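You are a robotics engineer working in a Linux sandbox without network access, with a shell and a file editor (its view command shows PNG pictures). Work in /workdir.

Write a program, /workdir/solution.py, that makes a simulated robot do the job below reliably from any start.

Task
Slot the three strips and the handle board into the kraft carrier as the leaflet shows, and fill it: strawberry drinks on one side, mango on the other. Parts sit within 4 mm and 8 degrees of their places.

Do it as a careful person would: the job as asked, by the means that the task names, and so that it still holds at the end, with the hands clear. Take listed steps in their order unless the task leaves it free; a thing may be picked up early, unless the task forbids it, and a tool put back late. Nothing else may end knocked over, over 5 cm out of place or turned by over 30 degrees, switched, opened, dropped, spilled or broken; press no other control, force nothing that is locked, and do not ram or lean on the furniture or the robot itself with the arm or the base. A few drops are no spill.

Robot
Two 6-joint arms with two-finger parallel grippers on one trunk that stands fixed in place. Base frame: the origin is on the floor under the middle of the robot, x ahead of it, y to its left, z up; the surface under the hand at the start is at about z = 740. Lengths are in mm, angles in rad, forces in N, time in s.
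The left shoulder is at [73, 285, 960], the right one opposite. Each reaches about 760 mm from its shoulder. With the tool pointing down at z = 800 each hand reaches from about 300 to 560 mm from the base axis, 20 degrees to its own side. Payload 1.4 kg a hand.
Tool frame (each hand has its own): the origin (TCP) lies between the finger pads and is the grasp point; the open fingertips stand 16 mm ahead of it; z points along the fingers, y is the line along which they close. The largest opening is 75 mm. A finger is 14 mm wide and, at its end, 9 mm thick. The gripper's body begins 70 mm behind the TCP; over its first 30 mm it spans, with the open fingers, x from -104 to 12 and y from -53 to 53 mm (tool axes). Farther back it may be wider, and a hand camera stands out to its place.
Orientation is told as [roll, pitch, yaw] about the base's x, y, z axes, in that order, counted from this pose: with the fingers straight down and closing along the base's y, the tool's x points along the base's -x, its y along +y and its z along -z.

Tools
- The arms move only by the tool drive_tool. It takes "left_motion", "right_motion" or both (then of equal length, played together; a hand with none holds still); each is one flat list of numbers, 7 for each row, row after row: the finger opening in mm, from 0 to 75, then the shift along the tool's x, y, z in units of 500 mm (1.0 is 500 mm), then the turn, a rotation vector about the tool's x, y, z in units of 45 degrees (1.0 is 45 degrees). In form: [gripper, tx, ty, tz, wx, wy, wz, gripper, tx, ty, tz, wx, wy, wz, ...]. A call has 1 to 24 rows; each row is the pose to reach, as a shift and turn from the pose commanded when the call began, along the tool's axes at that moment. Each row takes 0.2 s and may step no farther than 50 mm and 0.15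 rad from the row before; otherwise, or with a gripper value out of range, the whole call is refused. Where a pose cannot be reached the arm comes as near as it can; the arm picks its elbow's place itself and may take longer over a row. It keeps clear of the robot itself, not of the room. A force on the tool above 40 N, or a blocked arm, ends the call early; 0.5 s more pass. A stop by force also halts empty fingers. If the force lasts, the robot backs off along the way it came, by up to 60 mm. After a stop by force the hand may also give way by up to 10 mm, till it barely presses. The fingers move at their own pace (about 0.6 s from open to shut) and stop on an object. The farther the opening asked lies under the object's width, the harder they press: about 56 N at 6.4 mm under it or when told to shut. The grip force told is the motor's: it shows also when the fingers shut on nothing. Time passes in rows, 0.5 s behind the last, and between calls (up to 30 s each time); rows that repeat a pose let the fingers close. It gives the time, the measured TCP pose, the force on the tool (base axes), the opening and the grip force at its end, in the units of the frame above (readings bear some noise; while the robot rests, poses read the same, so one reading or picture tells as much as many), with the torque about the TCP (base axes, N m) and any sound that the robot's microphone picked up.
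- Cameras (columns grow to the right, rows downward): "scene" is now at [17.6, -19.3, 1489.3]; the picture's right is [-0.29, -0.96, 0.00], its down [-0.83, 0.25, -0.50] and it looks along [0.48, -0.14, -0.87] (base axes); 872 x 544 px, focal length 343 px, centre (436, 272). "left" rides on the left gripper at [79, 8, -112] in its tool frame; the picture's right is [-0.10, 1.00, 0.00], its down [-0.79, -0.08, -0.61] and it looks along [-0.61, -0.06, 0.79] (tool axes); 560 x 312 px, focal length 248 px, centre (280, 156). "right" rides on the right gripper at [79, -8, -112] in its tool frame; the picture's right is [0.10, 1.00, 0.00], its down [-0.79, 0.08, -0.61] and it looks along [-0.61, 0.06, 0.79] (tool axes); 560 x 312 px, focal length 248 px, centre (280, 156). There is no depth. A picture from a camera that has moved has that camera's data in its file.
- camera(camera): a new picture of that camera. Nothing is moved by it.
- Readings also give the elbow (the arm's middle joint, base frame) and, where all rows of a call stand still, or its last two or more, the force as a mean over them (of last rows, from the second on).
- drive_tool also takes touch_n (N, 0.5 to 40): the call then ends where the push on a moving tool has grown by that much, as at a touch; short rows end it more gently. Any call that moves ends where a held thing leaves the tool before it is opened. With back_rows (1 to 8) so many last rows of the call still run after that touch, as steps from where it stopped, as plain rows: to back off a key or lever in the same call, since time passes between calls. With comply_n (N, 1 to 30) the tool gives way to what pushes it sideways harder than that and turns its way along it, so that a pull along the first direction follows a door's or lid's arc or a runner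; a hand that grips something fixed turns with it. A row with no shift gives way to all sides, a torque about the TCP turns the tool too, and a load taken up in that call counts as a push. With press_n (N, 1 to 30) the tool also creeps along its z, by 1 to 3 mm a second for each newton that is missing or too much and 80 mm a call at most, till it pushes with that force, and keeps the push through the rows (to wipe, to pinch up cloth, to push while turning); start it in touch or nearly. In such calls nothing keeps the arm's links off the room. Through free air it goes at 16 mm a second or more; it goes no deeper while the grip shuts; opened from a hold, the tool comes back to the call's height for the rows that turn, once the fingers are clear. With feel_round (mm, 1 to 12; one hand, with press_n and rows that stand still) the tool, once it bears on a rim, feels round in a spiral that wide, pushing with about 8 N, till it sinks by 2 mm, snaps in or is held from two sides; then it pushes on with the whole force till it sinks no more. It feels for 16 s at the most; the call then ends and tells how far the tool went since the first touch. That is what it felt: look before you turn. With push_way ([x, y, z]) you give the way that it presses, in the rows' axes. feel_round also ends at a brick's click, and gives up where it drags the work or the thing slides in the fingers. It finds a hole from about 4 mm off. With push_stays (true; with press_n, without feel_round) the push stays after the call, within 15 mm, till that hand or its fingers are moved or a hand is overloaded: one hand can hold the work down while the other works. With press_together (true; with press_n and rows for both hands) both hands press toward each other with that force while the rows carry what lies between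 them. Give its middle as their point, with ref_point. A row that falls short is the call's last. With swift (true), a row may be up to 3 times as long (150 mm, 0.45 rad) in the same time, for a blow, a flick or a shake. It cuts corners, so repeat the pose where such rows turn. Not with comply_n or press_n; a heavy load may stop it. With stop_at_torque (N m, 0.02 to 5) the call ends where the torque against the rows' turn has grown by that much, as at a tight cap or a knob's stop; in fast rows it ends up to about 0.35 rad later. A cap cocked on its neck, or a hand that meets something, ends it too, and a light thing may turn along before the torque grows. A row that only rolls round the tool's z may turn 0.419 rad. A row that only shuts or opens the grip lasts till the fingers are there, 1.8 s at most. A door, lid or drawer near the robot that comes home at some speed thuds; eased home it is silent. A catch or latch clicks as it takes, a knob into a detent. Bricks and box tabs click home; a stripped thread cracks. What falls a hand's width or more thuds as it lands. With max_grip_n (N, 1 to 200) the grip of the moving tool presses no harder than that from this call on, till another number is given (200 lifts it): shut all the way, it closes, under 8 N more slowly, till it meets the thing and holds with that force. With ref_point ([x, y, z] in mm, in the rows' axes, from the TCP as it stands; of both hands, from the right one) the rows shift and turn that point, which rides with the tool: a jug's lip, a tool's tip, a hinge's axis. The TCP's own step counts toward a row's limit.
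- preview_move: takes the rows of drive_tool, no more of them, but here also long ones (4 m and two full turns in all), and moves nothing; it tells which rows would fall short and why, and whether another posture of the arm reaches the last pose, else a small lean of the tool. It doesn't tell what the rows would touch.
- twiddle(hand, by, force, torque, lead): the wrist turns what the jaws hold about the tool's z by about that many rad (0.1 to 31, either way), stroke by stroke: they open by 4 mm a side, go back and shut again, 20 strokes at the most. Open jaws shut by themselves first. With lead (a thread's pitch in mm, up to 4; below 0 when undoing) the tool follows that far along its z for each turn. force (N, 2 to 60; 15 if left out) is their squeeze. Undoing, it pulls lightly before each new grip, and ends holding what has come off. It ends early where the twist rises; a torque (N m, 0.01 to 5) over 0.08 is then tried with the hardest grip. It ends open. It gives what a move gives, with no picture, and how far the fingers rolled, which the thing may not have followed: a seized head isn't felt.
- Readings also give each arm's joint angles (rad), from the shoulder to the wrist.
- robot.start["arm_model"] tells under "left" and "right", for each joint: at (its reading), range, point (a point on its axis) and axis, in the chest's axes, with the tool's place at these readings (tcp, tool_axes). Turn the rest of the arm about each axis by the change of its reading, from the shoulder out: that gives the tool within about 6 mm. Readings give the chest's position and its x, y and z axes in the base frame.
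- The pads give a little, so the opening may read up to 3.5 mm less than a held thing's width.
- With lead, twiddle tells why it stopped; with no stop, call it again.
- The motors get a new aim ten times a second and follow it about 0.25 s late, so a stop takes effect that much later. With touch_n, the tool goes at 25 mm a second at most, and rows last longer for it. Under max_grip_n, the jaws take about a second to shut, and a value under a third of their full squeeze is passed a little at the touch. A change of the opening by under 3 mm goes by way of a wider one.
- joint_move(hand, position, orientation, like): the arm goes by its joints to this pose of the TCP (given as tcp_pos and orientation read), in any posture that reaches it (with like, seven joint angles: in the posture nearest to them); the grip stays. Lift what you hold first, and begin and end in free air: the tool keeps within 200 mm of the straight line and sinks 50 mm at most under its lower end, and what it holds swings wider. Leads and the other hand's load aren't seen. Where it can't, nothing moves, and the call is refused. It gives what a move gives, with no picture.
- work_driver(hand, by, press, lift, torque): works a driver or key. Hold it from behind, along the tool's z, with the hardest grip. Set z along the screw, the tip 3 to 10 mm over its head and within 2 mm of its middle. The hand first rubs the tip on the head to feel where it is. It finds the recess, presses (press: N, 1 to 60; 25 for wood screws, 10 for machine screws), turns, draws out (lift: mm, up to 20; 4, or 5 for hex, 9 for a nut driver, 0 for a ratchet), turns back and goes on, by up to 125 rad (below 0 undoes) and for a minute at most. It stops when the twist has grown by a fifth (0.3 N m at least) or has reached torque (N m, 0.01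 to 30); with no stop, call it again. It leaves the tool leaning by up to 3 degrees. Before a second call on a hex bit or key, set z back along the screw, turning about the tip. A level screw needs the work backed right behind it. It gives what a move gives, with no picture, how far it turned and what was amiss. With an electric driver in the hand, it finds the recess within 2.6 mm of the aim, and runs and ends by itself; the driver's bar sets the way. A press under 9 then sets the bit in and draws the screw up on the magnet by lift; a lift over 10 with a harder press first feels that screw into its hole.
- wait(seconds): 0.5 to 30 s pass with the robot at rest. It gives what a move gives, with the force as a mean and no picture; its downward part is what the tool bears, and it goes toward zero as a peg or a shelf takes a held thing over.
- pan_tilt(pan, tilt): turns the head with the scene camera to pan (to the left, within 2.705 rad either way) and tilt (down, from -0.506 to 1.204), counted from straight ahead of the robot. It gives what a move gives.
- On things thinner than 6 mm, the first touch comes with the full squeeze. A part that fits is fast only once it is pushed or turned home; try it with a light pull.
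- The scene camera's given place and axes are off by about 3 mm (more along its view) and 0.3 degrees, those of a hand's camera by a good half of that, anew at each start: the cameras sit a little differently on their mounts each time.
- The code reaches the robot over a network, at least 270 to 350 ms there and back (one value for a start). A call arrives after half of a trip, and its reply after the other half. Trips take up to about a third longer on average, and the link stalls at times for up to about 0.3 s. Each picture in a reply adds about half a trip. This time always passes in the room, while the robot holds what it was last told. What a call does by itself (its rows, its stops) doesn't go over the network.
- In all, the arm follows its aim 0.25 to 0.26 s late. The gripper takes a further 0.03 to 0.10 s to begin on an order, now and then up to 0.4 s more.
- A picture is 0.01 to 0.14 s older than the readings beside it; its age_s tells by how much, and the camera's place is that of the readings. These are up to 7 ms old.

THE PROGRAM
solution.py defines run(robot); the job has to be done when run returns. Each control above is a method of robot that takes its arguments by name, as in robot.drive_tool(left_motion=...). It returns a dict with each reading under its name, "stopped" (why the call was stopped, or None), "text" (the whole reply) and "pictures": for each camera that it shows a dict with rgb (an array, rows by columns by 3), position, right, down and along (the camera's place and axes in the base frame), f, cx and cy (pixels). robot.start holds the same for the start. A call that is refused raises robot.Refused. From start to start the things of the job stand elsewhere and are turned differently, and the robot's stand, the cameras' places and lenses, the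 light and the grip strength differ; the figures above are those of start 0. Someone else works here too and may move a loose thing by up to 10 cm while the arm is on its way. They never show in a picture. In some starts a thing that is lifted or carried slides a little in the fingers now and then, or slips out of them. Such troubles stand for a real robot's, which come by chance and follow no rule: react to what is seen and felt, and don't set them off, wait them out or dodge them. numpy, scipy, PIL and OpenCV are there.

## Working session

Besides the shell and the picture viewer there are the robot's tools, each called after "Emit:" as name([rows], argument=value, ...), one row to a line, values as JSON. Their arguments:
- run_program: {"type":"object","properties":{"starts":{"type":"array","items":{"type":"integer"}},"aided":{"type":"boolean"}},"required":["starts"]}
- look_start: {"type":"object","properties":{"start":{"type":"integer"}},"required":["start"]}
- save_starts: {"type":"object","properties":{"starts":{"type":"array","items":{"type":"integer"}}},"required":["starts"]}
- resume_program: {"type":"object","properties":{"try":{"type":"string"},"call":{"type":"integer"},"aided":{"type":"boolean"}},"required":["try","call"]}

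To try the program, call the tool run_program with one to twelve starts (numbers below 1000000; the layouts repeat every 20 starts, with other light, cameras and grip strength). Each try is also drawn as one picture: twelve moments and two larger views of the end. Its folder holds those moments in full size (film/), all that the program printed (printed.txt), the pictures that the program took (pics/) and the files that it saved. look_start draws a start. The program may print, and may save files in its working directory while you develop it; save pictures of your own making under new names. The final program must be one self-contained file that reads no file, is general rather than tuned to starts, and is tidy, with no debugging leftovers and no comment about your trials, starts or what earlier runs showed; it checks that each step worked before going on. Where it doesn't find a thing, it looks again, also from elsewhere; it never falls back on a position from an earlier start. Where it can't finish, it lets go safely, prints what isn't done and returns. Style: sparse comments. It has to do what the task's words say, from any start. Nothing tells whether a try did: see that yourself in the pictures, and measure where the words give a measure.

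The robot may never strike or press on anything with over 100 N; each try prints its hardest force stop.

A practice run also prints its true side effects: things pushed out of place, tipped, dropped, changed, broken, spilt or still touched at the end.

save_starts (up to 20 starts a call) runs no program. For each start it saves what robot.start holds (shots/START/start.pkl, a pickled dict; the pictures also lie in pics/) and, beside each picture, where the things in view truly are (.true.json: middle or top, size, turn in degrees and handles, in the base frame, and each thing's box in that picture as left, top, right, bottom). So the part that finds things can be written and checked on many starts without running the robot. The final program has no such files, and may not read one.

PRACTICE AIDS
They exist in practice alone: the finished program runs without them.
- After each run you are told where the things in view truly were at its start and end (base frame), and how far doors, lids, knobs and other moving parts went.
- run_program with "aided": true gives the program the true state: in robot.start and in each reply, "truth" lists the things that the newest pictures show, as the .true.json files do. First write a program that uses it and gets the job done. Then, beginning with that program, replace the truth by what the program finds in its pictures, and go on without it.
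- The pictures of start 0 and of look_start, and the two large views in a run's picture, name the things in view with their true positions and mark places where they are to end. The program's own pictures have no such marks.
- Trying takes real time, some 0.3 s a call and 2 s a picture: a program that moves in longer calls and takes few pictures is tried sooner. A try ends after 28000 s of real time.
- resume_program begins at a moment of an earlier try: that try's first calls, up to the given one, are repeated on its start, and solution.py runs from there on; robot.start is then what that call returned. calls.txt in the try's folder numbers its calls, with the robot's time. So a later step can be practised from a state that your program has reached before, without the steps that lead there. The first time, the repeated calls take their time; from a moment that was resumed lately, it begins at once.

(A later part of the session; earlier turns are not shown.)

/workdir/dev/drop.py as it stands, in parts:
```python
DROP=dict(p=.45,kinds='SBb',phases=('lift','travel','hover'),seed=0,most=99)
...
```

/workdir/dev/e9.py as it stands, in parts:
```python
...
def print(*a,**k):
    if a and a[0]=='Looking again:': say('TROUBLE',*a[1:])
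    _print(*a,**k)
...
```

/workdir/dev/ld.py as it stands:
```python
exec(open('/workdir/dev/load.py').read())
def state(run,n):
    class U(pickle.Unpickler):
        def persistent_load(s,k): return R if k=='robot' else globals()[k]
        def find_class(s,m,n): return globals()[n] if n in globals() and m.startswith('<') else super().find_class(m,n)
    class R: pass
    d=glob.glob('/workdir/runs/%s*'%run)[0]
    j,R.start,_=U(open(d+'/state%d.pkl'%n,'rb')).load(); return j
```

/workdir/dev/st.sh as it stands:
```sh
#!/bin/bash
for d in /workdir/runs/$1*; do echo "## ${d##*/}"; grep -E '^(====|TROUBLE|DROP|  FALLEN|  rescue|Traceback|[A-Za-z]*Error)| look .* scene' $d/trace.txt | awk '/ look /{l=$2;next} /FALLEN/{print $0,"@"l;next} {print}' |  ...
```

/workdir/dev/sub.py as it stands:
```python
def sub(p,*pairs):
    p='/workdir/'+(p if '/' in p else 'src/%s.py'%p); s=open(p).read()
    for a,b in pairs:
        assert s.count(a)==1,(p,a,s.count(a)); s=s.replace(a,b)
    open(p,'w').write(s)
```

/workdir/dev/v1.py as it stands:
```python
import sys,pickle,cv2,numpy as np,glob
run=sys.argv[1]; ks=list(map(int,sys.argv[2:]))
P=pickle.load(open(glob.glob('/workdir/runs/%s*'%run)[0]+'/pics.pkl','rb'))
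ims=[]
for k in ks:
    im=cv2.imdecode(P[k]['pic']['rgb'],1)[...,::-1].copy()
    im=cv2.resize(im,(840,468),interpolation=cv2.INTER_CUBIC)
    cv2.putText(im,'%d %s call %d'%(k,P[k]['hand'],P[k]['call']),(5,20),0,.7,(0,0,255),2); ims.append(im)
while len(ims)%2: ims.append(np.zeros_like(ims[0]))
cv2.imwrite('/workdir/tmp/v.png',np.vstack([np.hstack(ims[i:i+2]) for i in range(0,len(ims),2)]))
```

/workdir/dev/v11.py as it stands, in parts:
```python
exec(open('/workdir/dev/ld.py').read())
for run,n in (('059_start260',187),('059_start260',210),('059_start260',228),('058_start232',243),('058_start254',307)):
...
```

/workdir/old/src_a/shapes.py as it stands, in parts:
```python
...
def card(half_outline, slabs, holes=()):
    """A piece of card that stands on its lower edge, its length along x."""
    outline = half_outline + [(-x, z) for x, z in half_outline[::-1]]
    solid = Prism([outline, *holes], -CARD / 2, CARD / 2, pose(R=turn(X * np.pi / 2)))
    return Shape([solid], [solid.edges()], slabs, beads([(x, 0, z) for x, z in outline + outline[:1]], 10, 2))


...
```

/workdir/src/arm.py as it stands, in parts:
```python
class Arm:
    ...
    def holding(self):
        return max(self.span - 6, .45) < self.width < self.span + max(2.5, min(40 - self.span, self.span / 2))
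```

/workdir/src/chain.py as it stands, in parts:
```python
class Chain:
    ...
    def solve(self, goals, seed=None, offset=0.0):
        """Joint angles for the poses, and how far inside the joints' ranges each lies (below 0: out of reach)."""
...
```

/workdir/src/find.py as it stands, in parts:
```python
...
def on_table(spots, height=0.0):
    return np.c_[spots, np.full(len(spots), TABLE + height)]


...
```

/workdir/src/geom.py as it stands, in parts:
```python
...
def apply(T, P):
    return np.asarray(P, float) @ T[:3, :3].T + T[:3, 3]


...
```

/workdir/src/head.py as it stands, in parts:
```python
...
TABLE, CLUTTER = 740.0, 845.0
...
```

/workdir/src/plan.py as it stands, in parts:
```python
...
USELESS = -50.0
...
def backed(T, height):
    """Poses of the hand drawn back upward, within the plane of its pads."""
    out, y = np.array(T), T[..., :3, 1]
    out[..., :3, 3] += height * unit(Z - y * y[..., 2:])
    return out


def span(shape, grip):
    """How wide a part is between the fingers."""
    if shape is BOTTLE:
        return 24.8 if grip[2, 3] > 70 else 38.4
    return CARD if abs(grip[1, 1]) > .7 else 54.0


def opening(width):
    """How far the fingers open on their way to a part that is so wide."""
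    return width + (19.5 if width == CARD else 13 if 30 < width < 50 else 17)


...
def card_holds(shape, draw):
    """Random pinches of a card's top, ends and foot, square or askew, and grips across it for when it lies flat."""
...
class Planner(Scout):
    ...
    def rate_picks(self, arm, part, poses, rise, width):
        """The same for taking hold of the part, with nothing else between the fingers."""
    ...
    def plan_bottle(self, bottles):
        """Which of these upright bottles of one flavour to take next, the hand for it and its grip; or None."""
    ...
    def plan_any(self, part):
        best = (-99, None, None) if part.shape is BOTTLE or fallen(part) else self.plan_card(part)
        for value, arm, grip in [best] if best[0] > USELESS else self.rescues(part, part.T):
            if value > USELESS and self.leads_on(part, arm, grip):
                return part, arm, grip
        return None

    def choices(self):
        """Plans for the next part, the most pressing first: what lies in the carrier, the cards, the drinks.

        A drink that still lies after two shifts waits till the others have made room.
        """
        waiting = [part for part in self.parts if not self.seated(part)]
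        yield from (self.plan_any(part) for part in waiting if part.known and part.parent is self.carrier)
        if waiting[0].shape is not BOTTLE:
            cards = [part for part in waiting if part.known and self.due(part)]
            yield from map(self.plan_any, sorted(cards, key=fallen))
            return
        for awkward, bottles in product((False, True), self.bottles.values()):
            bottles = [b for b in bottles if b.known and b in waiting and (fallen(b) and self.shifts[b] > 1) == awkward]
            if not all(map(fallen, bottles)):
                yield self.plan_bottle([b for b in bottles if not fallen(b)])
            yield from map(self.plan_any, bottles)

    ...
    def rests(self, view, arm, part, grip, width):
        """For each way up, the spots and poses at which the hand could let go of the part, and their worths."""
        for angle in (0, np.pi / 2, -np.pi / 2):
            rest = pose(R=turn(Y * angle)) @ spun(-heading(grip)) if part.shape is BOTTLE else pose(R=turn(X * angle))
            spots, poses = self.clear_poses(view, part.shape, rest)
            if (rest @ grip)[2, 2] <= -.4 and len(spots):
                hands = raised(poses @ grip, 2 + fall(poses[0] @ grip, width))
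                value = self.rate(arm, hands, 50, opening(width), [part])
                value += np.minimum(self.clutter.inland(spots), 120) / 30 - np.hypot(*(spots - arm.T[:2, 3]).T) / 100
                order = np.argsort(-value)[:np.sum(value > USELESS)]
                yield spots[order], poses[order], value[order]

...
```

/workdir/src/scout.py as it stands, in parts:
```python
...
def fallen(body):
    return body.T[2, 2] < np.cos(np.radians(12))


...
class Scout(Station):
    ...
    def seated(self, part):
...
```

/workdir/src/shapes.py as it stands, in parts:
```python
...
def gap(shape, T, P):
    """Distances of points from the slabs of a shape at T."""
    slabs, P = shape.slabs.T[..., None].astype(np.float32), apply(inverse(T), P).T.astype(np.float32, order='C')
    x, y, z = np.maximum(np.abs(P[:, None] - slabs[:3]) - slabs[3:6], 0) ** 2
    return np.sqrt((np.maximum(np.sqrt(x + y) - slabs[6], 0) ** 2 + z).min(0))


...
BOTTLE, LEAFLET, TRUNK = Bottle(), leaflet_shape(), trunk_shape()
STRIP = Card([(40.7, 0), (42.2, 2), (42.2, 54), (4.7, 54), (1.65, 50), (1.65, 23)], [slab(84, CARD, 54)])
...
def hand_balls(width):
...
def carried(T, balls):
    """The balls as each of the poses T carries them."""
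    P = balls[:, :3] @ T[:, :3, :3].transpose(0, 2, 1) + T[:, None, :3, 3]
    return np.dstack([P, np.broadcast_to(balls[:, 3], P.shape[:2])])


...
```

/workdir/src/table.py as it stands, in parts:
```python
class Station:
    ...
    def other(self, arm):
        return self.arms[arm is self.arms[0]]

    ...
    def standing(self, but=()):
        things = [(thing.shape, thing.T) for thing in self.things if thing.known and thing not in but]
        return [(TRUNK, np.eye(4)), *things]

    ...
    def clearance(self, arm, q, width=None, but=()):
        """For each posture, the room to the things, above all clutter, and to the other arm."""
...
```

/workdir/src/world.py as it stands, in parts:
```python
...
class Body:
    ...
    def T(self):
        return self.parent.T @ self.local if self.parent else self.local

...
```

View /workdir/tmp/v.png

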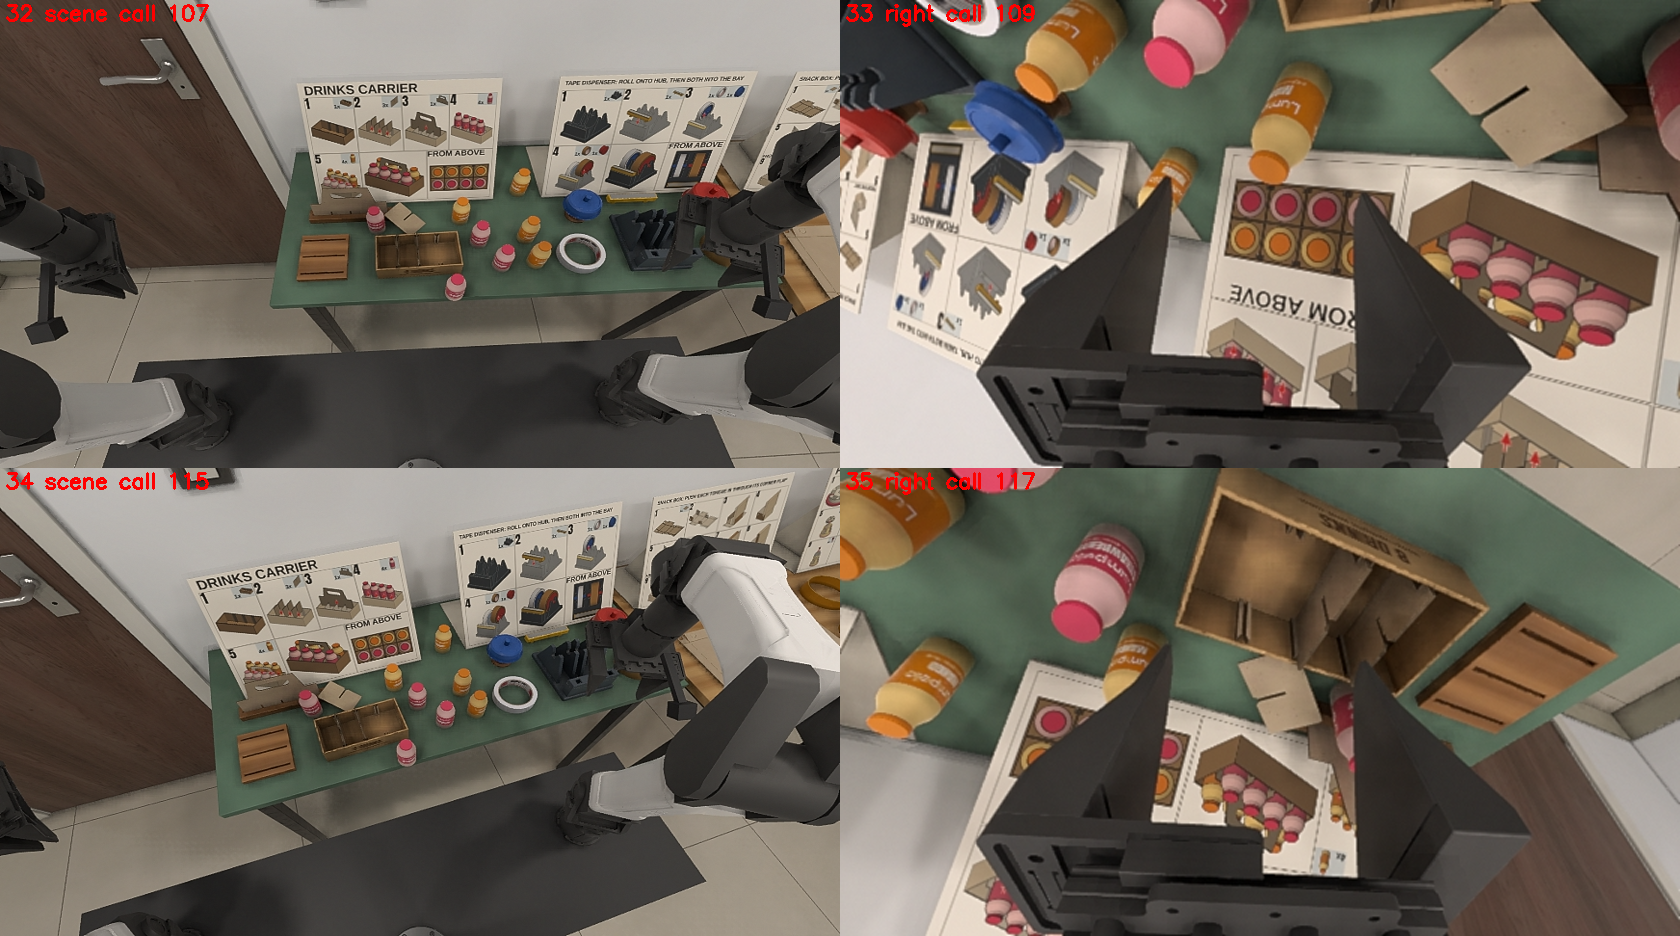

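```bash
cd /workdir && cat dev/load.py; cat > dev/v13.py <<'EOF'
exec(open('/workdir/dev/ld.py').read())
j=state('060_start291',109); p=j.strips[2]; T=p.T
print(T)
count=4000; draw=lambda a,b: j.random.uniform(a,b,count)
for n,(grips,liking) in enumerate(card_holds(STRIP,draw)):
    poses=T@grips; slant=np.abs(poses[:,2,1])
    k=np.flatnonzero((poses[:,2,2]<-.5)&(slant<.85))
    print(n,len(k))
    for arm in j.arms if len(k) else ():
        w=opening(span(STRIP,grips[0]))
        q,room=arm.solve(np.concatenate([poses[k],backed(poses[k],40)])); room=room.reshape(2,-1).min(0); g=np.flatnonzero(room>.02)
        print('  ',arm.hand,'reach',len(g))
        if len(g):
            free=j.clearance(arm,q[g],w,[p])[:,0]; print('     free',np.sort(free)[::-1][:5],(free>1).sum())
            b=g[free.argmax()]; print(grips[k[b]][:3,3],poses[k[b]][:3,2])
            balls=carried(poses[k[b]][None],hand_balls(w))[0]
            print('     table',(balls[:,2]-balls[:,3]).min()-TABLE,'clutter',(j.clutter.gap(balls[:,:3])-balls[:,3]).min(),[(round((gap(s,at,balls[:,:3])-balls[:,3]).min())) for s,at in j.standing([p])])
        print('     picks',(j.rate_picks(arm,p,poses[k],40,w)>USELESS).sum())
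EOF
python dev/v13.py; cat src/head.py; grep -n "def hand_balls" -A22 src/shapes.py
```

```text
import os
for f in 'head geom chain vis shapes world arm find table scout plan job'.split():
    if os.path.exists(f'/workdir/src/{f}.py'): exec(compile(open(f'/workdir/src/{f}.py').read(),f,'exec'))
exec(open('/workdir/dev/tools.py').read())
[[  0.66  -0.2    0.73 495.76]
 [  0.71  -0.18  -0.69  32.49]
 [  0.27   0.96   0.02 750.84]
 [  0.     0.     0.     1.  ]]
0 246
   left reach 0
     picks 0
   right reach 0
     picks 0
1 339
   left reach 24
     free [-20. -20. -20. -20. -20.] 0
[38.74  2.85 38.12] [ 0.23 -0.77 -0.59]
     table 2.9769398125570206 clutter 71.98940064228042 [245, 21, 38, 0, -20, 111, 61, 101, -20, 191, 243, 171, 4, 303, 266, 111, 264]
     picks 0
   right reach 0
     picks 0
2 140
   left reach 84
     free [-11.04 -11.66 -12.33 -12.43 -14.15] 0
[21.22  3.29  3.91] [ 0.47 -0.65 -0.59]
     table -2.1134941578703774 clutter 86.93798065185547 [186, -4, 9, 0, 10, 177, 31, 73, -10, 138, 235, 167, -11, 299, 269, 119, 282]
     picks 0
   right reach 0
     picks 0
3 1976
   left reach 1418
     free [0.38 0.37 0.37 0.3  0.29] 0
[28.3  13.72 27.  ] [ 0.41  0.41 -0.81]
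     table 15.652872210854184 clutter 162.3549903868277 [243, 8, 83, 8, 6, 149, 26, 35, 6, 71, 79, 30, 0, 150, 137, 49, 209]
     picks 0
   right reach 600
     free [0.38 0.37 0.37 0.3  0.29] 0
[28.3  13.72 27.  ] [ 0.41  0.41 -0.81]
     table 15.652872210854184 clutter 162.3549903868277 [243, 8, 83, 8, 6, 149, 26, 35, 6, 71, 79, 30, 0, 150, 137, 49, 209]
     picks 0
"""Builds the drinks carrier (three strips, the handle board) and fills it with strawberry and mango drinks.

Things are found by fitting their edges to the pictures. A Kalman filter ties these fits to the arms' joint
readings, so that every part can be lined up by eye before it is lowered. Lengths are in mm, angles in rad.
"""
import heapq
from collections import Counter, namedtuple
from functools import cached_property
from itertools import product

import cv2
import numpy as np
from scipy.optimize import linear_sum_assignment
from scipy.sparse import csr_matrix
from scipy.sparse.csgraph import dijkstra
from scipy.spatial import cKDTree
from scipy.spatial.transform import Rotation

TABLE, CLUTTER = 740.0, 845.0
CARD, FLOOR, RIM = 2.5, 4.0, 50.0
SLOTS_X = (-43.0, 0.0, 43.0)
CELLS_X, CELLS_Y = (-65.2, -21.5, 21.5, 65.2), 22.0
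RACK_Y = (-45.0, 0.0, 45.0)
NEAR, FAR = (150, -560), (720, 400)
FLAVOURS = ('strawberry', 'mango')
STATES = 160
DOWN = np.diag([-1.0, 1.0, -1.0])
X, Y, Z = np.eye(3)


class Trouble(Exception):
    pass
171:def hand_balls(width):
172-    stout = FINGER_CUTS.copy()
173-    stout[1:4, 2:, 0] -= 8
174-    stout[0, 1::2, 1] += 2
175-    finger = np.vstack([beads(stout[:, k], CARD + 1.9)[:, :3] for k in range(4)])
176-    fingers = both_fingers(finger, width)
177-    body = [(x, y, -82, 20) for x in np.linspace(-88, -4, 4) for y in np.linspace(-40, 40, 4)]
178-    return np.vstack([np.c_[fingers, np.zeros(len(fingers))], body, WRIST])
179-
180-
181-def hand_bulk(width):
182-    body = [(x, y, -78, 36) for x in (-76, -16) for y in (-30, 30)]
183-    fingers = both_fingers(np.array([(-5, 2, 0), (-18, 8, -32), (-50, 8, -45)]), width)
184-    return np.vstack([body, np.c_[fingers, [16, 25, 25] * 2], WRIST])
185-
186-
187-def guard_balls():
188-    """What the robot itself keeps clear of its trunk and shoulders."""
189-    fingers = both_fingers(FINGER_CUTS[[0, 2, 4, 5]].reshape(-1, 3), 75)
190-    return np.vstack([np.c_[fingers, np.full(len(fingers), 15)], (85, -7, -121, 26), (85, 7, -121, 26), WRIST[0]])
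191-
192-
193-def carried(T, balls):
```

```bash
cd /workdir && cat dev/sub.py && cat > tmp/e.py <<'EOF'
exec(open('/workdir/dev/sub.py').read())
sub('arm',("max(self.span - 6, .45)","max(self.span - 6, .55)"))
sub('plan',("""    def choices(self):
""","""    def plan_room(self, card):
        \"\"\"A plan to shift a drink that keeps the hands from a card; or None.\"\"\"
        away = lambda drink: np.linalg.norm(drink.T[:3, 3] - apply(card.T, card.shape.middle))
        near, blocker = sorted((b for b in self.parts if b.shape is BOTTLE and b.known), key=away)[:4], None
        for drink in near:
            drink.known = False
            blocker = blocker or self.plan_any(card) and drink
        for drink in near:
            drink.known = True
        return blocker and (not fallen(blocker) and self.plan_bottle([blocker]) or self.plan_any(blocker))

    def choices(self):
"""),
("""            yield from map(self.plan_any, sorted(cards, key=fallen))
""","""            yield from map(self.plan_any, sorted(cards, key=fallen))
            yield from map(self.plan_room, cards)
"""),
("""        for angle in (0, np.pi / 2, -np.pi / 2):
            rest =""","""        roomy = [other for other in self.parts if other.known and other is not part and not self.seated(other)
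                 and (other in self.cards or fallen(other))]
        for angle in (0, np.pi / 2, -np.pi / 2):
            rest ="""),
("""                order = np.argsort(-value)""","""                value -= np.max([0 * value, *(20 - gap(p.shape, p.T, on_table(spots)) / 6 for p in roomy)], 0)
                order = np.argsort(-value)"""))
EOF
python tmp/e.py && cat > dev/v14.py <<'EOF'
exec(open('/workdir/dev/ld.py').read())
j=state('060_start291',109); t=time.time()
r=next(filter(None,j.choices())); print(r[0].T[:3,3],r[1].hand,r[2][:3,3],time.time()-t)
EOF
python dev/v14.py; cat src/world.py; grep -n "^def gap" -A12 src/*.py
```

```text
def sub(p,*pairs):
    p='/workdir/'+(p if '/' in p else 'src/%s.py'%p); s=open(p).read()
    for a,b in pairs:
        assert s.count(a)==1,(p,a,s.count(a)); s=s.replace(a,b)
    open(p,'w').write(s)
[495.29  78.51 740.07] left [-3.06  4.7  90.12] 6.1093385219573975


class Belief:
    """A Kalman filter over everything that is uncertain: joints, camera mounts and the poses of things."""

    def __init__(self):
        self.x, self.P, self.bodies = np.zeros(STATES), np.zeros((STATES, STATES)), []
        self.used = 0

    def reserve(self, sigma):
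        block = np.arange(self.used, self.used + len(sigma))
        self.used += len(sigma)
        self.P[block, block] = np.square(sigma)
        return block

    def learn(self, J, info, pull, floor=0.0):
        """Takes in a measurement of J @ error, given in information form."""
        S = J @ self.P @ J.T + floor
        K = self.P @ J.T @ np.linalg.inv(np.eye(len(J)) + info @ S)
        self.x += K @ pull
        self.P -= K @ info @ J @ self.P
        self.P = (self.P + self.P.T) / 2
        for body in self.bodies:
            body.local = body.local @ step(self.x[body.block])
            self.x[body.block] = 0


def sigmas(x, y, z, roll, pitch, yaw):
    """Millimetres and degrees as one vector of mm and rad."""
    return np.r_[x, y, z, np.radians([roll, pitch, yaw])]


def carry(T):
    """Maps a small step of a frame to the step of a frame that rides on it at T."""
    A, Rt = np.zeros((6, 6)), T[:3, :3].T
    A[:3, :3] = A[3:, 3:] = Rt
    A[:3, 3:] = Rt @ np.cross(T[:3, 3], np.eye(3))
    return A


def spread_of(*sizes, about=np.eye(4)):
    """The covariance of a pose that is unsure by so many mm and degrees along and round the axes of about."""
    A = carry(inverse(about)) * sigmas(*sizes)
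    return A @ A.T


class Body:
    """An uncertain pose, on its own or riding on a parent (a hand or another body)."""

    def __init__(self, belief, shape=None):
        self.belief, self.shape, self.block = belief, shape, belief.reserve(np.zeros(6))
        self.parent, self.local, self.known = None, np.eye(4), False
        belief.bodies.append(self)

    @property
    def T(self):
        return self.parent.T @ self.local if self.parent else self.local

    def jacobian(self):
        J = carry(self.local) @ self.parent.jacobian() if self.parent else np.zeros((6, STATES))
        J[:, self.block] += np.eye(6)
        return J

    def against(self, other):
        return self.jacobian() - carry(inverse(other.T) @ self.T) @ other.jacobian()

    def put(self, T, spread, parent=None):
        self.parent, self.local, self.known = parent, T, True
        self.belief.P[self.block] = self.belief.P[:, self.block] = 0
        self.loosen(spread)

    def loosen(self, spread):
        self.belief.P[np.ix_(self.block, self.block)] += spread

    def hand_to(self, parent):
        F = np.eye(STATES)
        F[self.block] = self.against(parent) if parent else self.jacobian()
        self.parent, self.local = parent, inverse(parent.T) @ self.T if parent else self.T
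        self.belief.P = F @ self.belief.P @ F.T

    def tie(self, other, T, sigma):
        """Learns that this body is at T on the other one."""
        info = np.diag(1 / np.square(sigma))
        self.belief.learn(self.against(other), info, info @ unstep(inverse(self.T) @ other.T @ T))
src/shapes.py:8:def gap(shape, T, P):
src/shapes.py-9-    """Distances of points from the slabs of a shape at T."""
src/shapes.py-10-    slabs, P = shape.slabs.T[..., None].astype(np.float32), apply(inverse(T), P).T.astype(np.float32, order='C')
src/shapes.py-11-    x, y, z = np.maximum(np.abs(P[:, None] - slabs[:3]) - slabs[3:6], 0) ** 2
src/shapes.py-12-    return np.sqrt((np.maximum(np.sqrt(x + y) - slabs[6], 0) ** 2 + z).min(0))
src/shapes.py-13-
src/shapes.py-14-
src/shapes.py-15-def beads(line, spacing, radius=0.0):
src/shapes.py-16-    line, out = np.array(line, float), []
src/shapes.py-17-    for a, b in zip(line, line[1:]):
src/shapes.py-18-        out.append(np.linspace(a, b, int(np.linalg.norm(b - a) / spacing) + 1, endpoint=False))
src/shapes.py-19-    out = np.vstack(out + [line[-1]])
src/shapes.py-20-    return np.c_[out, np.full(len(out), radius)]
```

```bash
cd /workdir && cat > tmp/e.py <<'EOF'
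exec(open('/workdir/dev/sub.py').read())
sub('plan',("""        near, blocker = sorted((b for b in self.parts if b.shape is BOTTLE and b.known), key=away)[:4], None
""","""        drinks = [part for part in self.parts if part.shape is BOTTLE and part.known and self.shifts[part] < 2]
        near, blocker = sorted(drinks, key=away)[:4], None
"""))
EOF
python tmp/e.py && cat > dev/cfg.py <<'EOF'
DROP.update(p=0); MOST=7; STOP=5
GO=1; RESUME='/workdir/runs/060_start291/state109.pkl'
EOF
dev/mk
```

```text
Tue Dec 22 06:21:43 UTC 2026
```

Emit:
resume_program(try="060_start291", call=109, aided=true)

```text
start 291: the program ran to its end; ended at 582 s after 118 calls; force stops 1, the hardest at 40 N; side effects: drinks strawberry4 is still touched; picture: runs/061_start291/film.png
truly, at the start (base frame, mm): kraft drinks carrier middle [402.0, -19.0, 765.0], turned -89.0 degrees; cross strip middle [370.0, 185.0, 771.0], turned -90.0 degrees; cross strip middle [415.0, 185.0, 771.0], turned -90.0 degrees; cross strip middle [460.0, 185.0, 771.0], turned -90.0 degrees; handle board middle [537.0, 130.0, 798.0], turned -90.0 degrees; strawberry drink middle [495.0, 70.0, 782.0], turned 166.0 degrees; strawberry drink middle [376.0, -197.0, 782.0], turned -56.0 degrees; strawberry drink middle [310.0, -90.0, 782.0], turned 25.0 degrees; strawberry drink middle [442.0, -157.0, 782.0], turned -8.0 degrees; mango drink middle [599.0, -274.0, 782.0], turned 131.0 degrees; mango drink middle [513.0, -123.0, 782.0], turned 28.0 degrees; mango drink middle [450.0, -265.0, 782.0], turned 5.0 degrees; mango drink middle [381.0, -273.0, 782.0], turned 27.0 degrees; double-sided tape roll middle [395.0, -375.0, 752.0], turned -90.0 degrees; narrow hub middle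 [515.0, -400.0, 793.0], turned -90.0 degrees; tape dispenser middle [424.0, -540.0, 785.0], turned -90.0 degrees
truly, at the end (base frame, mm): kraft drinks carrier middle [403.0, -20.0, 765.0], turned -88.0 degrees; cross strip middle [401.0, 24.0, 771.0], turned 1.0 degrees; cross strip middle [403.0, -19.0, 771.0], turned 2.0 degrees; cross strip middle [514.0, -214.0, 741.0], turned 98.0 degrees; handle board middle [539.0, 130.0, 798.0], turned -90.0 degrees; strawberry drink middle [328.0, 102.0, 782.0], turned 163.0 degrees; strawberry drink middle [376.0, -197.0, 782.0], turned -56.0 degrees; strawberry drink middle [310.0, -90.0, 782.0], turned 25.0 degrees; strawberry drink middle [439.0, -157.0, 782.0], turned -8.0 degrees; mango drink middle [599.0, -274.0, 782.0], turned 131.0 degrees; mango drink middle [513.0, -123.0, 782.0], turned 28.0 degrees; mango drink middle [447.0, -266.0, 782.0], turned 5.0 degrees; mango drink middle [381.0, -273.0, 782.0], turned 27.0 degrees; double-sided tape roll middle [395.0, -375.0, 752.0], turned -90.0 degrees; leaflet middle [671.0, 0.0, 873.0], turned -90.0 degrees; tape dispenser middle [424.0, -540.0, 785.0], turned -90.0 degrees
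Looking again: a thing is not where it was
call 146 stopped: stopped in row 1 (right hand): the force on the tool passed its limit at 40 N (the readings are from after the stop); the commanded pose is now the measured one
Looking again: the hand does not get to a part
Looking again: the hand does not get to a part
Looking again: the hand does not get to a part
Looking again: the hand does not get to a part
Looking again: the hand does not get to a part
Looking again: the hand does not get to a part
seated 2 cpu 105
```

```bash
cd /workdir && dev/st.sh 061_start291; grep -vE "^     (s|m)[0-3] " runs/061_start291/trace.txt | sed -n '25,150p' | cut -c1-190
```

```text
## 061_start291
 rescue 
 rescue 3.9r27 2.6l27
PICK s3 l; ASIDE s3 left
 rescue 3.5r27 1.8l27
PICK strip2 r; TROUBLE a thing is not where it was
 FALLEN STRIP card 1 [522.3 -1.4 747.3] axis [ 0.2 -1. -0.1] 0.85/30 truth off 11 cpu 2 @6
 FALLEN STRIP card 2 [525.6 -1.9 742. ] axis [ 0.2 -1. -0. ] 0.92/77 truth off 8 cpu 5 @6
 rescue -9.5r27 -10.6l27
PICK strip2 r; TROUBLE the hand does not get to a part
 rescue -17.6r27 -17.9l27
PICK strip2 r; ASIDE strip2 right
 rescue 1.6r27
PICK strip2 r; TROUBLE the hand does not get to a part
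 rescue 0.7r27
PICK strip2 r; TROUBLE the hand does not get to a part
 rescue -5.4r27
PICK strip2 r; TROUBLE the hand does not get to a part
 rescue -6.4r27
PICK strip2 r; TROUBLE the hand does not get to a part
 rescue -6.4r27
PICK strip2 r; TROUBLE the hand does not get to a part

==== ASIDE s3 left
 look 3 scene call 120
 look 4 left call 123
     locate ok 0.68/409 [-0.36 -0.79 -0.49 | 0.2 -0.0 -0.1]
     strip0 none 0.56/23 
     strip1 none 0.00/0 
     carrier ok 0.72/83 [1.50 0.61 1.38 | 0.1 -0.2 0.0]
     board ok 0.74/100 0.74/101 [-0.76 -1.40 0.04 | -0.4 0.2 -0.8]
     stand ok 0.79/156 [-0.01 0.25 -0.02 | 0.0 0.0 -0.2]
     strip2 FAIL 0.39/27 
  slide left [320.9 113.2 836.8] err [1.  0.3 1.4] 0.2° F [0.9, 0.7, 0.7] w 23.0
  slide left [320.9 113.2 826.8] err [ 1.1 -0.3  2.1] 0.4° F [0.8, 1.1, 4.1] w 23.0
  slide left [322.  112.9 828.9] err [ 0.  -0.   0.2] 0.0° F [0.4, 1.3, 2.1] w 23.0
  jaws left 41.8 -> 41.9
  slide left [323.5 111.7 899.3] err [ 1.6 -1.2  1.5] 1.0° F [0.1, 0.3, -1.3] w 41.9
CHECKPOINT 128 cpu 23
  rescue 3.5r27 1.8l27
==== PICK strip2 right span 54.0 at [16.  11.3 27. ] z [ 0.4  0.4 -0.8] y [-0.7  0.7 -0. ]
 travel right [522.4  24.5 821.4] yaw 47 tilt 33 miss 3.1
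 look 5 right call 130
     locate ok 0.55/324 [-0.11 -1.95 -0.08 | 0.3 0.1 0.0]
     strip2 FAIL 0.14/62 0.17/60 
TROUBLE a thing is not where it was
CHECKPOINT 130 cpu 25
  jaws left 41.8 -> 41.9
  slide left [325.5 110.2 971.5] err [ 0.3 -0.3  1. ] 0.0° F [-0.7, 0.1, -1.4] w 41.9
  jaws right 71.0 -> 71.1
  slide right [521.   21.3 888.7] err [ 0.9  0.2 -0.8] 0.1° F [0.2, -0.5, -0.3] w 71.1
 travel left [235. 410. 985.] yaw 23 tilt 6 miss 1.7
 travel right [ 235. -410.  985.] yaw -23 tilt 6 miss 1.2
 look 6 scene call 137
     carrier ok 0.74/136 [0.20 -0.24 0.04 | -0.0 0.0 -0.0]
     rack ok 0.76/45 [0.06 0.02 -0.12 | -0.0 -0.0 0.1]
     stand ok 0.78/85 [0.07 0.21 -0.00 | -0.0 0.0 0.4]
  FALLEN STRIP card 1 [522.3  -1.4 747.3] axis [ 0.2 -1.  -0.1] 0.85/30 truth off 11 cpu 2
 look 7 left call 139
     locate ok 0.81/392 [-0.09 -0.76 -0.26 | 0.2 0.0 0.0]
  FALLEN STRIP card 2 [525.6  -1.9 742. ] axis [ 0.2 -1.  -0. ] 0.92/77 truth off 8 cpu 5
     strip2 ok 0.92/77 0.92/77 [0.05 -0.05 0.00 | 0.0 -0.0 0.0]
CHECKPOINT 139 cpu 39
  rescue -9.5r27 -10.6l27
==== PICK strip2 right span 54.0 at [-32.4  15.1  27. ] z [ 0.2  0.  -1. ] y [-0.2  1.   0. ]
 travel left [235. 410. 985.] yaw 23 tilt 6 miss 1.2
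 travel right [494.   -8.2 812.5] yaw 11 tilt 14 miss 3.6
 look 8 right call 143
     locate ok 0.70/584 [0.32 -1.15 0.20 | 0.2 0.1 -0.1]
     strip2 ok 0.88/76 0.88/76 [0.66 1.01 0.75 | 0.1 -0.1 0.0]
     board ok 0.75/63 0.75/63 [1.12 0.43 0.72 | 0.2 0.1 -0.2]
     stand ok 0.75/130 [-0.07 0.14 0.04 | 0.1 0.0 -0.1]
  slide right [493.9  -8.2 773.6] err [-1.4 -0.3 -1.3] 0.2° F [1.8, 0.9, 0.2] w 71.1
 look 9 right call 145
     strip2 ok 0.86/65 [0.29 0.31 -0.10 | 0.1 -0.0 0.1]
     board ok 0.81/42 [-0.05 -0.12 -0.03 | 0.0 -0.0 0.0]
     stand ok 0.79/99 [-0.13 0.13 0.04 | 0.0 0.0 -0.0]
   !! 146 stopped in row 1 (right hand): the force on the tool passed its limit at 40 N (the readings are from after the stop); the commanded pose is now the measured one []
  slide right [494.   -8.  757.4] err [-3.2 -0.7  0. ] 0.8° F [-0.4, -0.2, 0.2] w 71.1
TROUBLE the hand does not get to a part
CHECKPOINT 146 cpu 43
  jaws left 41.8 -> 41.9
  jaws right 71.0 -> 71.1
  slide right [490.9  -8.8 859.6] err [-0.8 -1.5 -5.3] 0.6° F [-2.1, -2.4, 0.0] w 71.1
 travel right [ 235. -410.  985.] yaw -23 tilt 6 miss 2.3
 look 10 scene call 152
     carrier ok 0.74/136 [0.45 0.16 0.16 | 0.0 -0.0 0.1]
     rack ok 0.73/45 [0.06 0.12 -0.27 | -0.0 -0.0 -0.1]
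     stand ok 0.78/86 [0.00 -0.07 0.00 | -0.0 -0.0 0.0]
     strip2 ok 0.87/29 [0.43 0.19 -0.11 | 0.0 0.0 0.0]
 look 11 right call 154
     fingers ok 0.92/66 [0.04 0.02 -0.16 | -0.0 -0.0 0.0]
     locate ok 0.71/683 [-0.34 -0.29 0.29 | 0.1 -0.0 -0.1]
     strip0 none 0.54/42 
     strip1 none 0.59/44 
     carrier ok 0.72/302 [-0.29 0.45 0.17 | -0.1 0.2 0.0]
     rack ok 0.66/41 [0.68 0.40 -0.94 | 0.1 -0.2 -0.3]
     board ok 0.64/39 [-0.47 -0.01 0.12 | -0.0 -0.0 0.3]
     stand ok 0.73/66 [0.03 -0.24 0.04 | -0.0 0.0 -0.0]
 travel right [ 235. -410.  985.] yaw -23 tilt 6 miss 1.2
 look 12 left call 157
     locate ok 0.76/959 [0.37 -0.62 0.10 | 0.1 0.1 0.1]
     strip0 none 0.55/55 
     strip1 none 0.60/54 
     carrier ok 0.72/356 0.72/356 [-0.16 0.15 -0.92 | 0.0 0.1 0.1]
     board ok 0.83/66 [-0.23 -0.55 -0.15 | 0.1 -0.0 0.2]
     stand ok 0.84/123 [0.16 -0.12 0.11 | 0.0 0.0 -0.1]
     strip2 ok 0.85/26 [-0.04 -0.00 0.10 | 0.0 0.0 -0.0]
CHECKPOINT 157 cpu 54
  rescue -17.6r27 -17.9l27
==== PICK strip2 right span 54.0 at [-23.7  15.5  27. ] z [ 0.3  0.1 -1. ] y [-0.2  1.   0. ]
 travel left [235. 410. 985.] yaw 23 tilt 6 miss 2.5
 travel right [502.5  -6.2 812.7] yaw 11 tilt 18 miss 1.2
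 look 13 right call 160
     locate ok 0.66/566 [-0.40 -0.81 0.23 | 0.2 -0.0 -0.1]
     strip2 ok 0.88/80 0.87/80 [-0.33 0.61 -0.66 | 0.0 0.1 0.0]
     board ok 0.74/75 [0.08 0.25 -0.11 | 0.1 -0.1 -0.2]
     stand ok 0.76/145 [-0.07 0.10 -0.01 | 0.1 -0.0 -0.1]
  slide right [502.4  -5.9 773.7] err [-1.  -0.1 -0. ] 0.4° F [-1.6, -1.7, 0.5] w 71.1
 look 14 right call 162
     strip2 ok 0.89/63 [-0.15 -0.04 -0.48 | -0.0 0.0 0.0]
     board ok 0.76/51 [0.04 0.04 -0.12 | 0.0 -0.0 -0.1]
     stand ok 0.78/115 [-0.15 0.14 -0.01 | 0.0 0.0 -0.0]
  slide right [502.4  -5.8 757.6] err [-0.6 -0.4 -0.4] 0.2° F [0.3, -0.1, 2.8] w 71.1
  slide right [503.6  -5.6 753.8] err [-1.6 -0.6  3.1] 0.2° F [-4.9, -2.7, 2.5] w 71.1
  jaws right 0 -> 52.4
  slide right [507.1  -3.  832.6] err [-0.5 -0.4 -2.3] 0.1° F [-1.2, -1.2, -1.2] w 52.4
 look 15 right call 167
     strip2 ok 0.79/68 0.83/69 0.79/68 [2.70 1.86 -1.51 | 0.8 0.7 0.4]
CHECKPOINT 167 cpu 58
==== ASIDE strip2 right
 look 16 scene call 168
 travel right [ 513.2 -183.   805. ] yaw -81 tilt 19 miss 2.2
 look 17 right call 170
     locate ok 0.74/353 [0.63 0.16 -1.39 | 0.1 0.2 0.2]
     strip2 ok 0.80/68 [0.46 -0.33 -0.14 | -0.2 -0.2 0.1]
  slide right [ 513.  -182.6  764.3] err [0.4 1.7 1.6] 0.3° F [2.3, 1.8, 1.1] w 52.4
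  slide right [ 513.  -182.6  754.3] err [0.7 1.6 2.8] 0.3° F [0.6, 1.0, 3.0] w 52.4
  slide right [ 513.6 -181.   757.1] err [-0.2  0.   0.2] 0.0° F [-1.5, -0.6, 1.9] w 52.4
  jaws right 71.0 -> 71.3
  slide right [ 508.9 -182.2  827.9] err [-0.2 -0.6  0.7] 0.1° F [-1.1, -0.3, -1.0] w 71.6
CHECKPOINT 175 cpu 73
  rescue 1.6r27
==== PICK strip2 right span 54.0 at [24.3 15.7 27. ] z [-0. -0. -1.] y [ 1.   0.2 -0. ]
 travel right [ 516.9 -227.3  813.4] yaw -81 tilt 2 miss 3.1
 look 18 right call 177
     locate ok 0.60/262 [0.23 0.39 -0.36 | -0.0 0.1 0.1]
     strip2 ok 0.87/58 0.86/58 [2.24 -1.24 -4.36 | 0.4 -0.4 -0.8]
  slide right [ 520.7 -229.3  773.7] err [-1.9  1.9 14.7] 0.5° F [0.3, 0.7, 7.2] w 71.6
```

View /workdir/runs/061_start291/film.png

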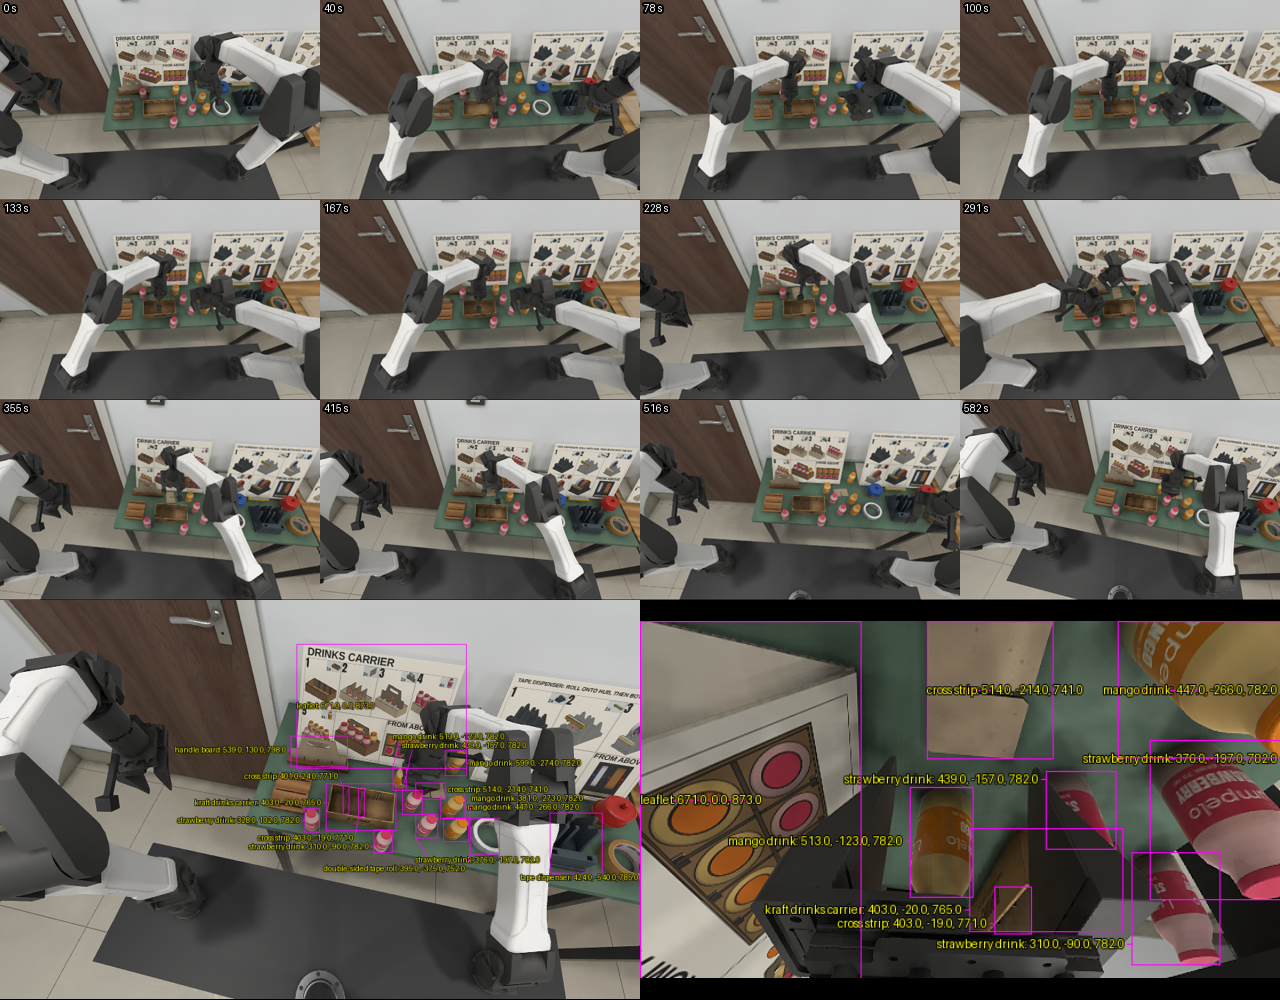

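```bash
cd /workdir && grep -E "PICK|slide|travel|TROUBLE|look" runs/061_start291/trace.txt | sed -n '/call 177/,$p' | cut -c1-170; python dev/v1.py 061_start291 18 19 20 21; sed -n 135,202p src/shapes.py
```

```text
 look 18 right call 177
  slide right [ 520.7 -229.3  773.7] err [-1.9  1.9 14.7] 0.5° F [0.3, 0.7, 7.2] w 71.6
TROUBLE the hand does not get to a part
  slide right [ 518.7 -227.3  875. ] err [  1.9   0.  -13.8] 0.1° F [-0.5, -0.4, -0.4] w 71.6
  slide right [ 518.7 -227.3  875. ] err [ 0.   0.3 -0.2] 0.6° F [-0.1, 0.9, -1.4] w 71.6
 travel right [ 235. -410.  985.] yaw -23 tilt 6 miss 1.1
 look 19 scene call 185
==== PICK strip2 right span 54.0 at [-29.5  14.9  27. ] z [-0.   0.1 -1. ] y [-1.  -0.2  0. ]
 travel right [ 512.8 -176.   812.8] yaw 99 tilt 7 miss 3.1
 look 20 right call 188
  slide right [ 512.7 -176.4  772.4] err [-0.7 -2.4 31.1] 0.3° F [2.7, -0.7, 16.9] w 71.6
TROUBLE the hand does not get to a part
  slide right [ 511.9 -178.8  875. ] err [ -0.6   0.3 -29.7] 0.1° F [-1.9, -1.2, -0.5] w 71.6
  slide right [ 511.9 -178.8  875. ] err [ 1.3 -0.3  3.7] 0.5° F [-2.1, -1.1, 0.0] w 71.6
 travel right [ 235. -410.  985.] yaw -23 tilt 6 miss 2.8
 look 21 scene call 196
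==== PICK strip2 right span 54.0 at [27.3 15.9 27. ] z [ 0.  -0.1 -1. ] y [ 1.   0.2 -0. ]
 travel right [ 521.8 -232.5  812.4] yaw -81 tilt 6 miss 4.9
 look 22 right call 198
  slide right [ 521.4 -232.4  773.3] err [1.6 0.4 0.7] 0.3° F [-0.4, -0.8, 0.1] w 71.6
 look 23 right call 200
  slide right [ 521.4 -232.2  757.2] err [ 1.9  0.2 15.6] 0.2° F [1.1, -0.3, 8.5] w 71.6
TROUBLE the hand does not get to a part
  slide right [ 523.3 -231.9  875. ] err [  0.3   0.2 -10.1] 0.8° F [0.5, 0.4, -1.0] w 71.6
  slide right [ 523.3 -231.9  875. ] err [-0.6  0.6  0.1] 0.3° F [-3.6, -0.1, -0.7] w 71.6
 travel right [ 235. -410.  985.] yaw -23 tilt 6 miss 1.6
 look 24 scene call 208
 look 25 right call 210
 travel right [ 235. -410.  985.] yaw -23 tilt 6 miss 1.9
 look 26 left call 213
==== PICK strip2 right span 54.0 at [-32.2  15.6  27. ] z [-0.  0. -1.] y [ 1.   0.2 -0. ]
 travel right [ 512.5 -173.4  812.3] yaw -81 tilt -2 miss 2.3
 look 27 right call 215
  slide right [ 512.2 -173.5  773.2] err [ 1.2 -0.   4.7] 0.2° F [1.9, 0.2, 6.3] w 71.5
TROUBLE the hand does not get to a part
  slide right [ 513.4 -173.4  875. ] err [-0.5  0.  -2. ] 0.3° F [0.7, -0.4, -0.5] w 71.6
 travel left [235. 410. 985.] yaw 23 tilt 6 miss 1.7
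 travel right [ 235. -410.  985.] yaw -23 tilt 6 miss 2.8
 look 28 scene call 223
==== PICK strip2 right span 54.0 at [-30.5  16.1  27. ] z [-0.   0.2 -1. ] y [-1.  -0.2  0. ]
 travel right [ 512.6 -175.2  812.7] yaw 99 tilt 10 miss 4.0
 look 29 right call 226
  slide right [ 512.4 -175.2  773.6] err [ 4.5 -0.7 10.3] 0.9° F [3.7, -1.7, 8.1] w 71.5
TROUBLE the hand does not get to a part
    return [(x - 4.7, 0), (x - 1.65, 4), (x - 1.65, depth), (x + 1.65, depth), (x + 1.65, 4), (x + 4.7, 0)]


CARRIER, RACK, STAND = carrier_shape(), block_shape(104, 121, 16, RACK_Y), block_shape(187, 33, 17, [0])
BOTTLE, LEAFLET, TRUNK = Bottle(), leaflet_shape(), trunk_shape()
STRIP = Card([(40.7, 0), (42.2, 2), (42.2, 54), (4.7, 54), (1.65, 50), (1.65, 23)], [slab(84, CARD, 54)])
HOLE = [(24.7 + 10 * np.cos(a), 84 + 10 * np.sin(a)) for a in np.linspace(-np.pi / 2, np.pi / 2, 5)]
BOARD = Card(slot(0, 24)[3:] + slot(43, 24) + [(83.5, 0), (85, 2), (85, 54), (60, 54), (48, 108)],
             [slab(170, CARD, 54), slab(120, CARD, 72), slab(112, CARD, 90), slab(104, CARD, 108)],
             [HOLE + [(-x, z) for x, z in HOLE[::-1]]])

# A finger in the tool frame, y counted outward from its pad: what its camera sees of it, and its sections along z.
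FINGER_BACK = np.array([(7.2, 1.7, 14.3), (7.17, 4.69, -1.79), (7.43, 6.64, -13.93), (7.8, 9.87, -22.79),
                        (7.8, 13.66, -31.8), (7.91, 20.72, -48.95)])
FINGER_PAD = np.array([(7.2, 1.7, 14.3), (5.32, 0, 14.69), (-4.65, -.13, 14.34), (-17.36, -.36, -1.69),
                       (-28.84, .4, -14.86), (-42.29, 1.32, -29.87)])
FINGER_CUTS = np.array([[(x, y, z) for x in (near, far) for y in (inner, outer)] for z, near, far, inner, outer in
                        [(15, 6, -5, 0, 2), (-1, 7, -22, 0, 4.7), (-14, 7.5, -35, 0, 6.7), (-29, 8, -50, 1, 13),
                         (-44, 8, -91, 2, 19), (-62, 8, -91, 3, 23)]], float)
WRIST = np.array([(-44, 0, -125, 42), (25, 0, -115, 25), (55, 0, -125, 25), (91, 0, -128, 30)])


def both_fingers(points, width):
    points = points + Y * width / 2
    return np.concatenate([points, points * (1, -1, 1)])


def finger_shape(width):
    return Shape([], [both_fingers(np.stack([line[:-1], line[1:]], 1), width) for line in (FINGER_BACK, FINGER_PAD)])


def hand_hulls(width):
    fingers = both_fingers(np.concatenate([FINGER_CUTS[:-1], FINGER_CUTS[1:]], 1), width)
    return [*fingers, np.array([(x, y, z) for x in (-104, 12) for y in (-57, 57) for z in (-65, -100)], float)]


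def hand_balls(width):
    stout = FINGER_CUTS.copy()
    stout[1:4, 2:, 0] -= 8
    stout[0, 1::2, 1] += 2
    finger = np.vstack([beads(stout[:, k], CARD + 1.9)[:, :3] for k in range(4)])
    fingers = both_fingers(finger, width)
    body = [(x, y, -82, 20) for x in np.linspace(-88, -4, 4) for y in np.linspace(-40, 40, 4)]
    return np.vstack([np.c_[fingers, np.zeros(len(fingers))], body, WRIST])


def hand_bulk(width):
    body = [(x, y, -78, 36) for x in (-76, -16) for y in (-30, 30)]
    fingers = both_fingers(np.array([(-5, 2, 0), (-18, 8, -32), (-50, 8, -45)]), width)
    return np.vstack([body, np.c_[fingers, [16, 25, 25] * 2], WRIST])


def guard_balls():
    """What the robot itself keeps clear of its trunk and shoulders."""
    fingers = both_fingers(FINGER_CUTS[[0, 2, 4, 5]].reshape(-1, 3), 75)
    return np.vstack([np.c_[fingers, np.full(len(fingers), 15)], (85, -7, -121, 26), (85, 7, -121, 26), WRIST[0]])


def carried(T, balls):
    """The balls as each of the poses T carries them."""
    P = balls[:, :3] @ T[:, :3, :3].transpose(0, 2, 1) + T[:, None, :3, 3]
    return np.dstack([P, np.broadcast_to(balls[:, 3], P.shape[:2])])


def apart(a, b):
    """The least distance between two sets of balls, for each pair of sets."""
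    a, b = a[:, :, None], b[:, None]
    return (np.linalg.norm(a[..., :3] - b[..., :3], axis=-1) - a[..., 3] - b[..., 3]).min((1, 2))
```

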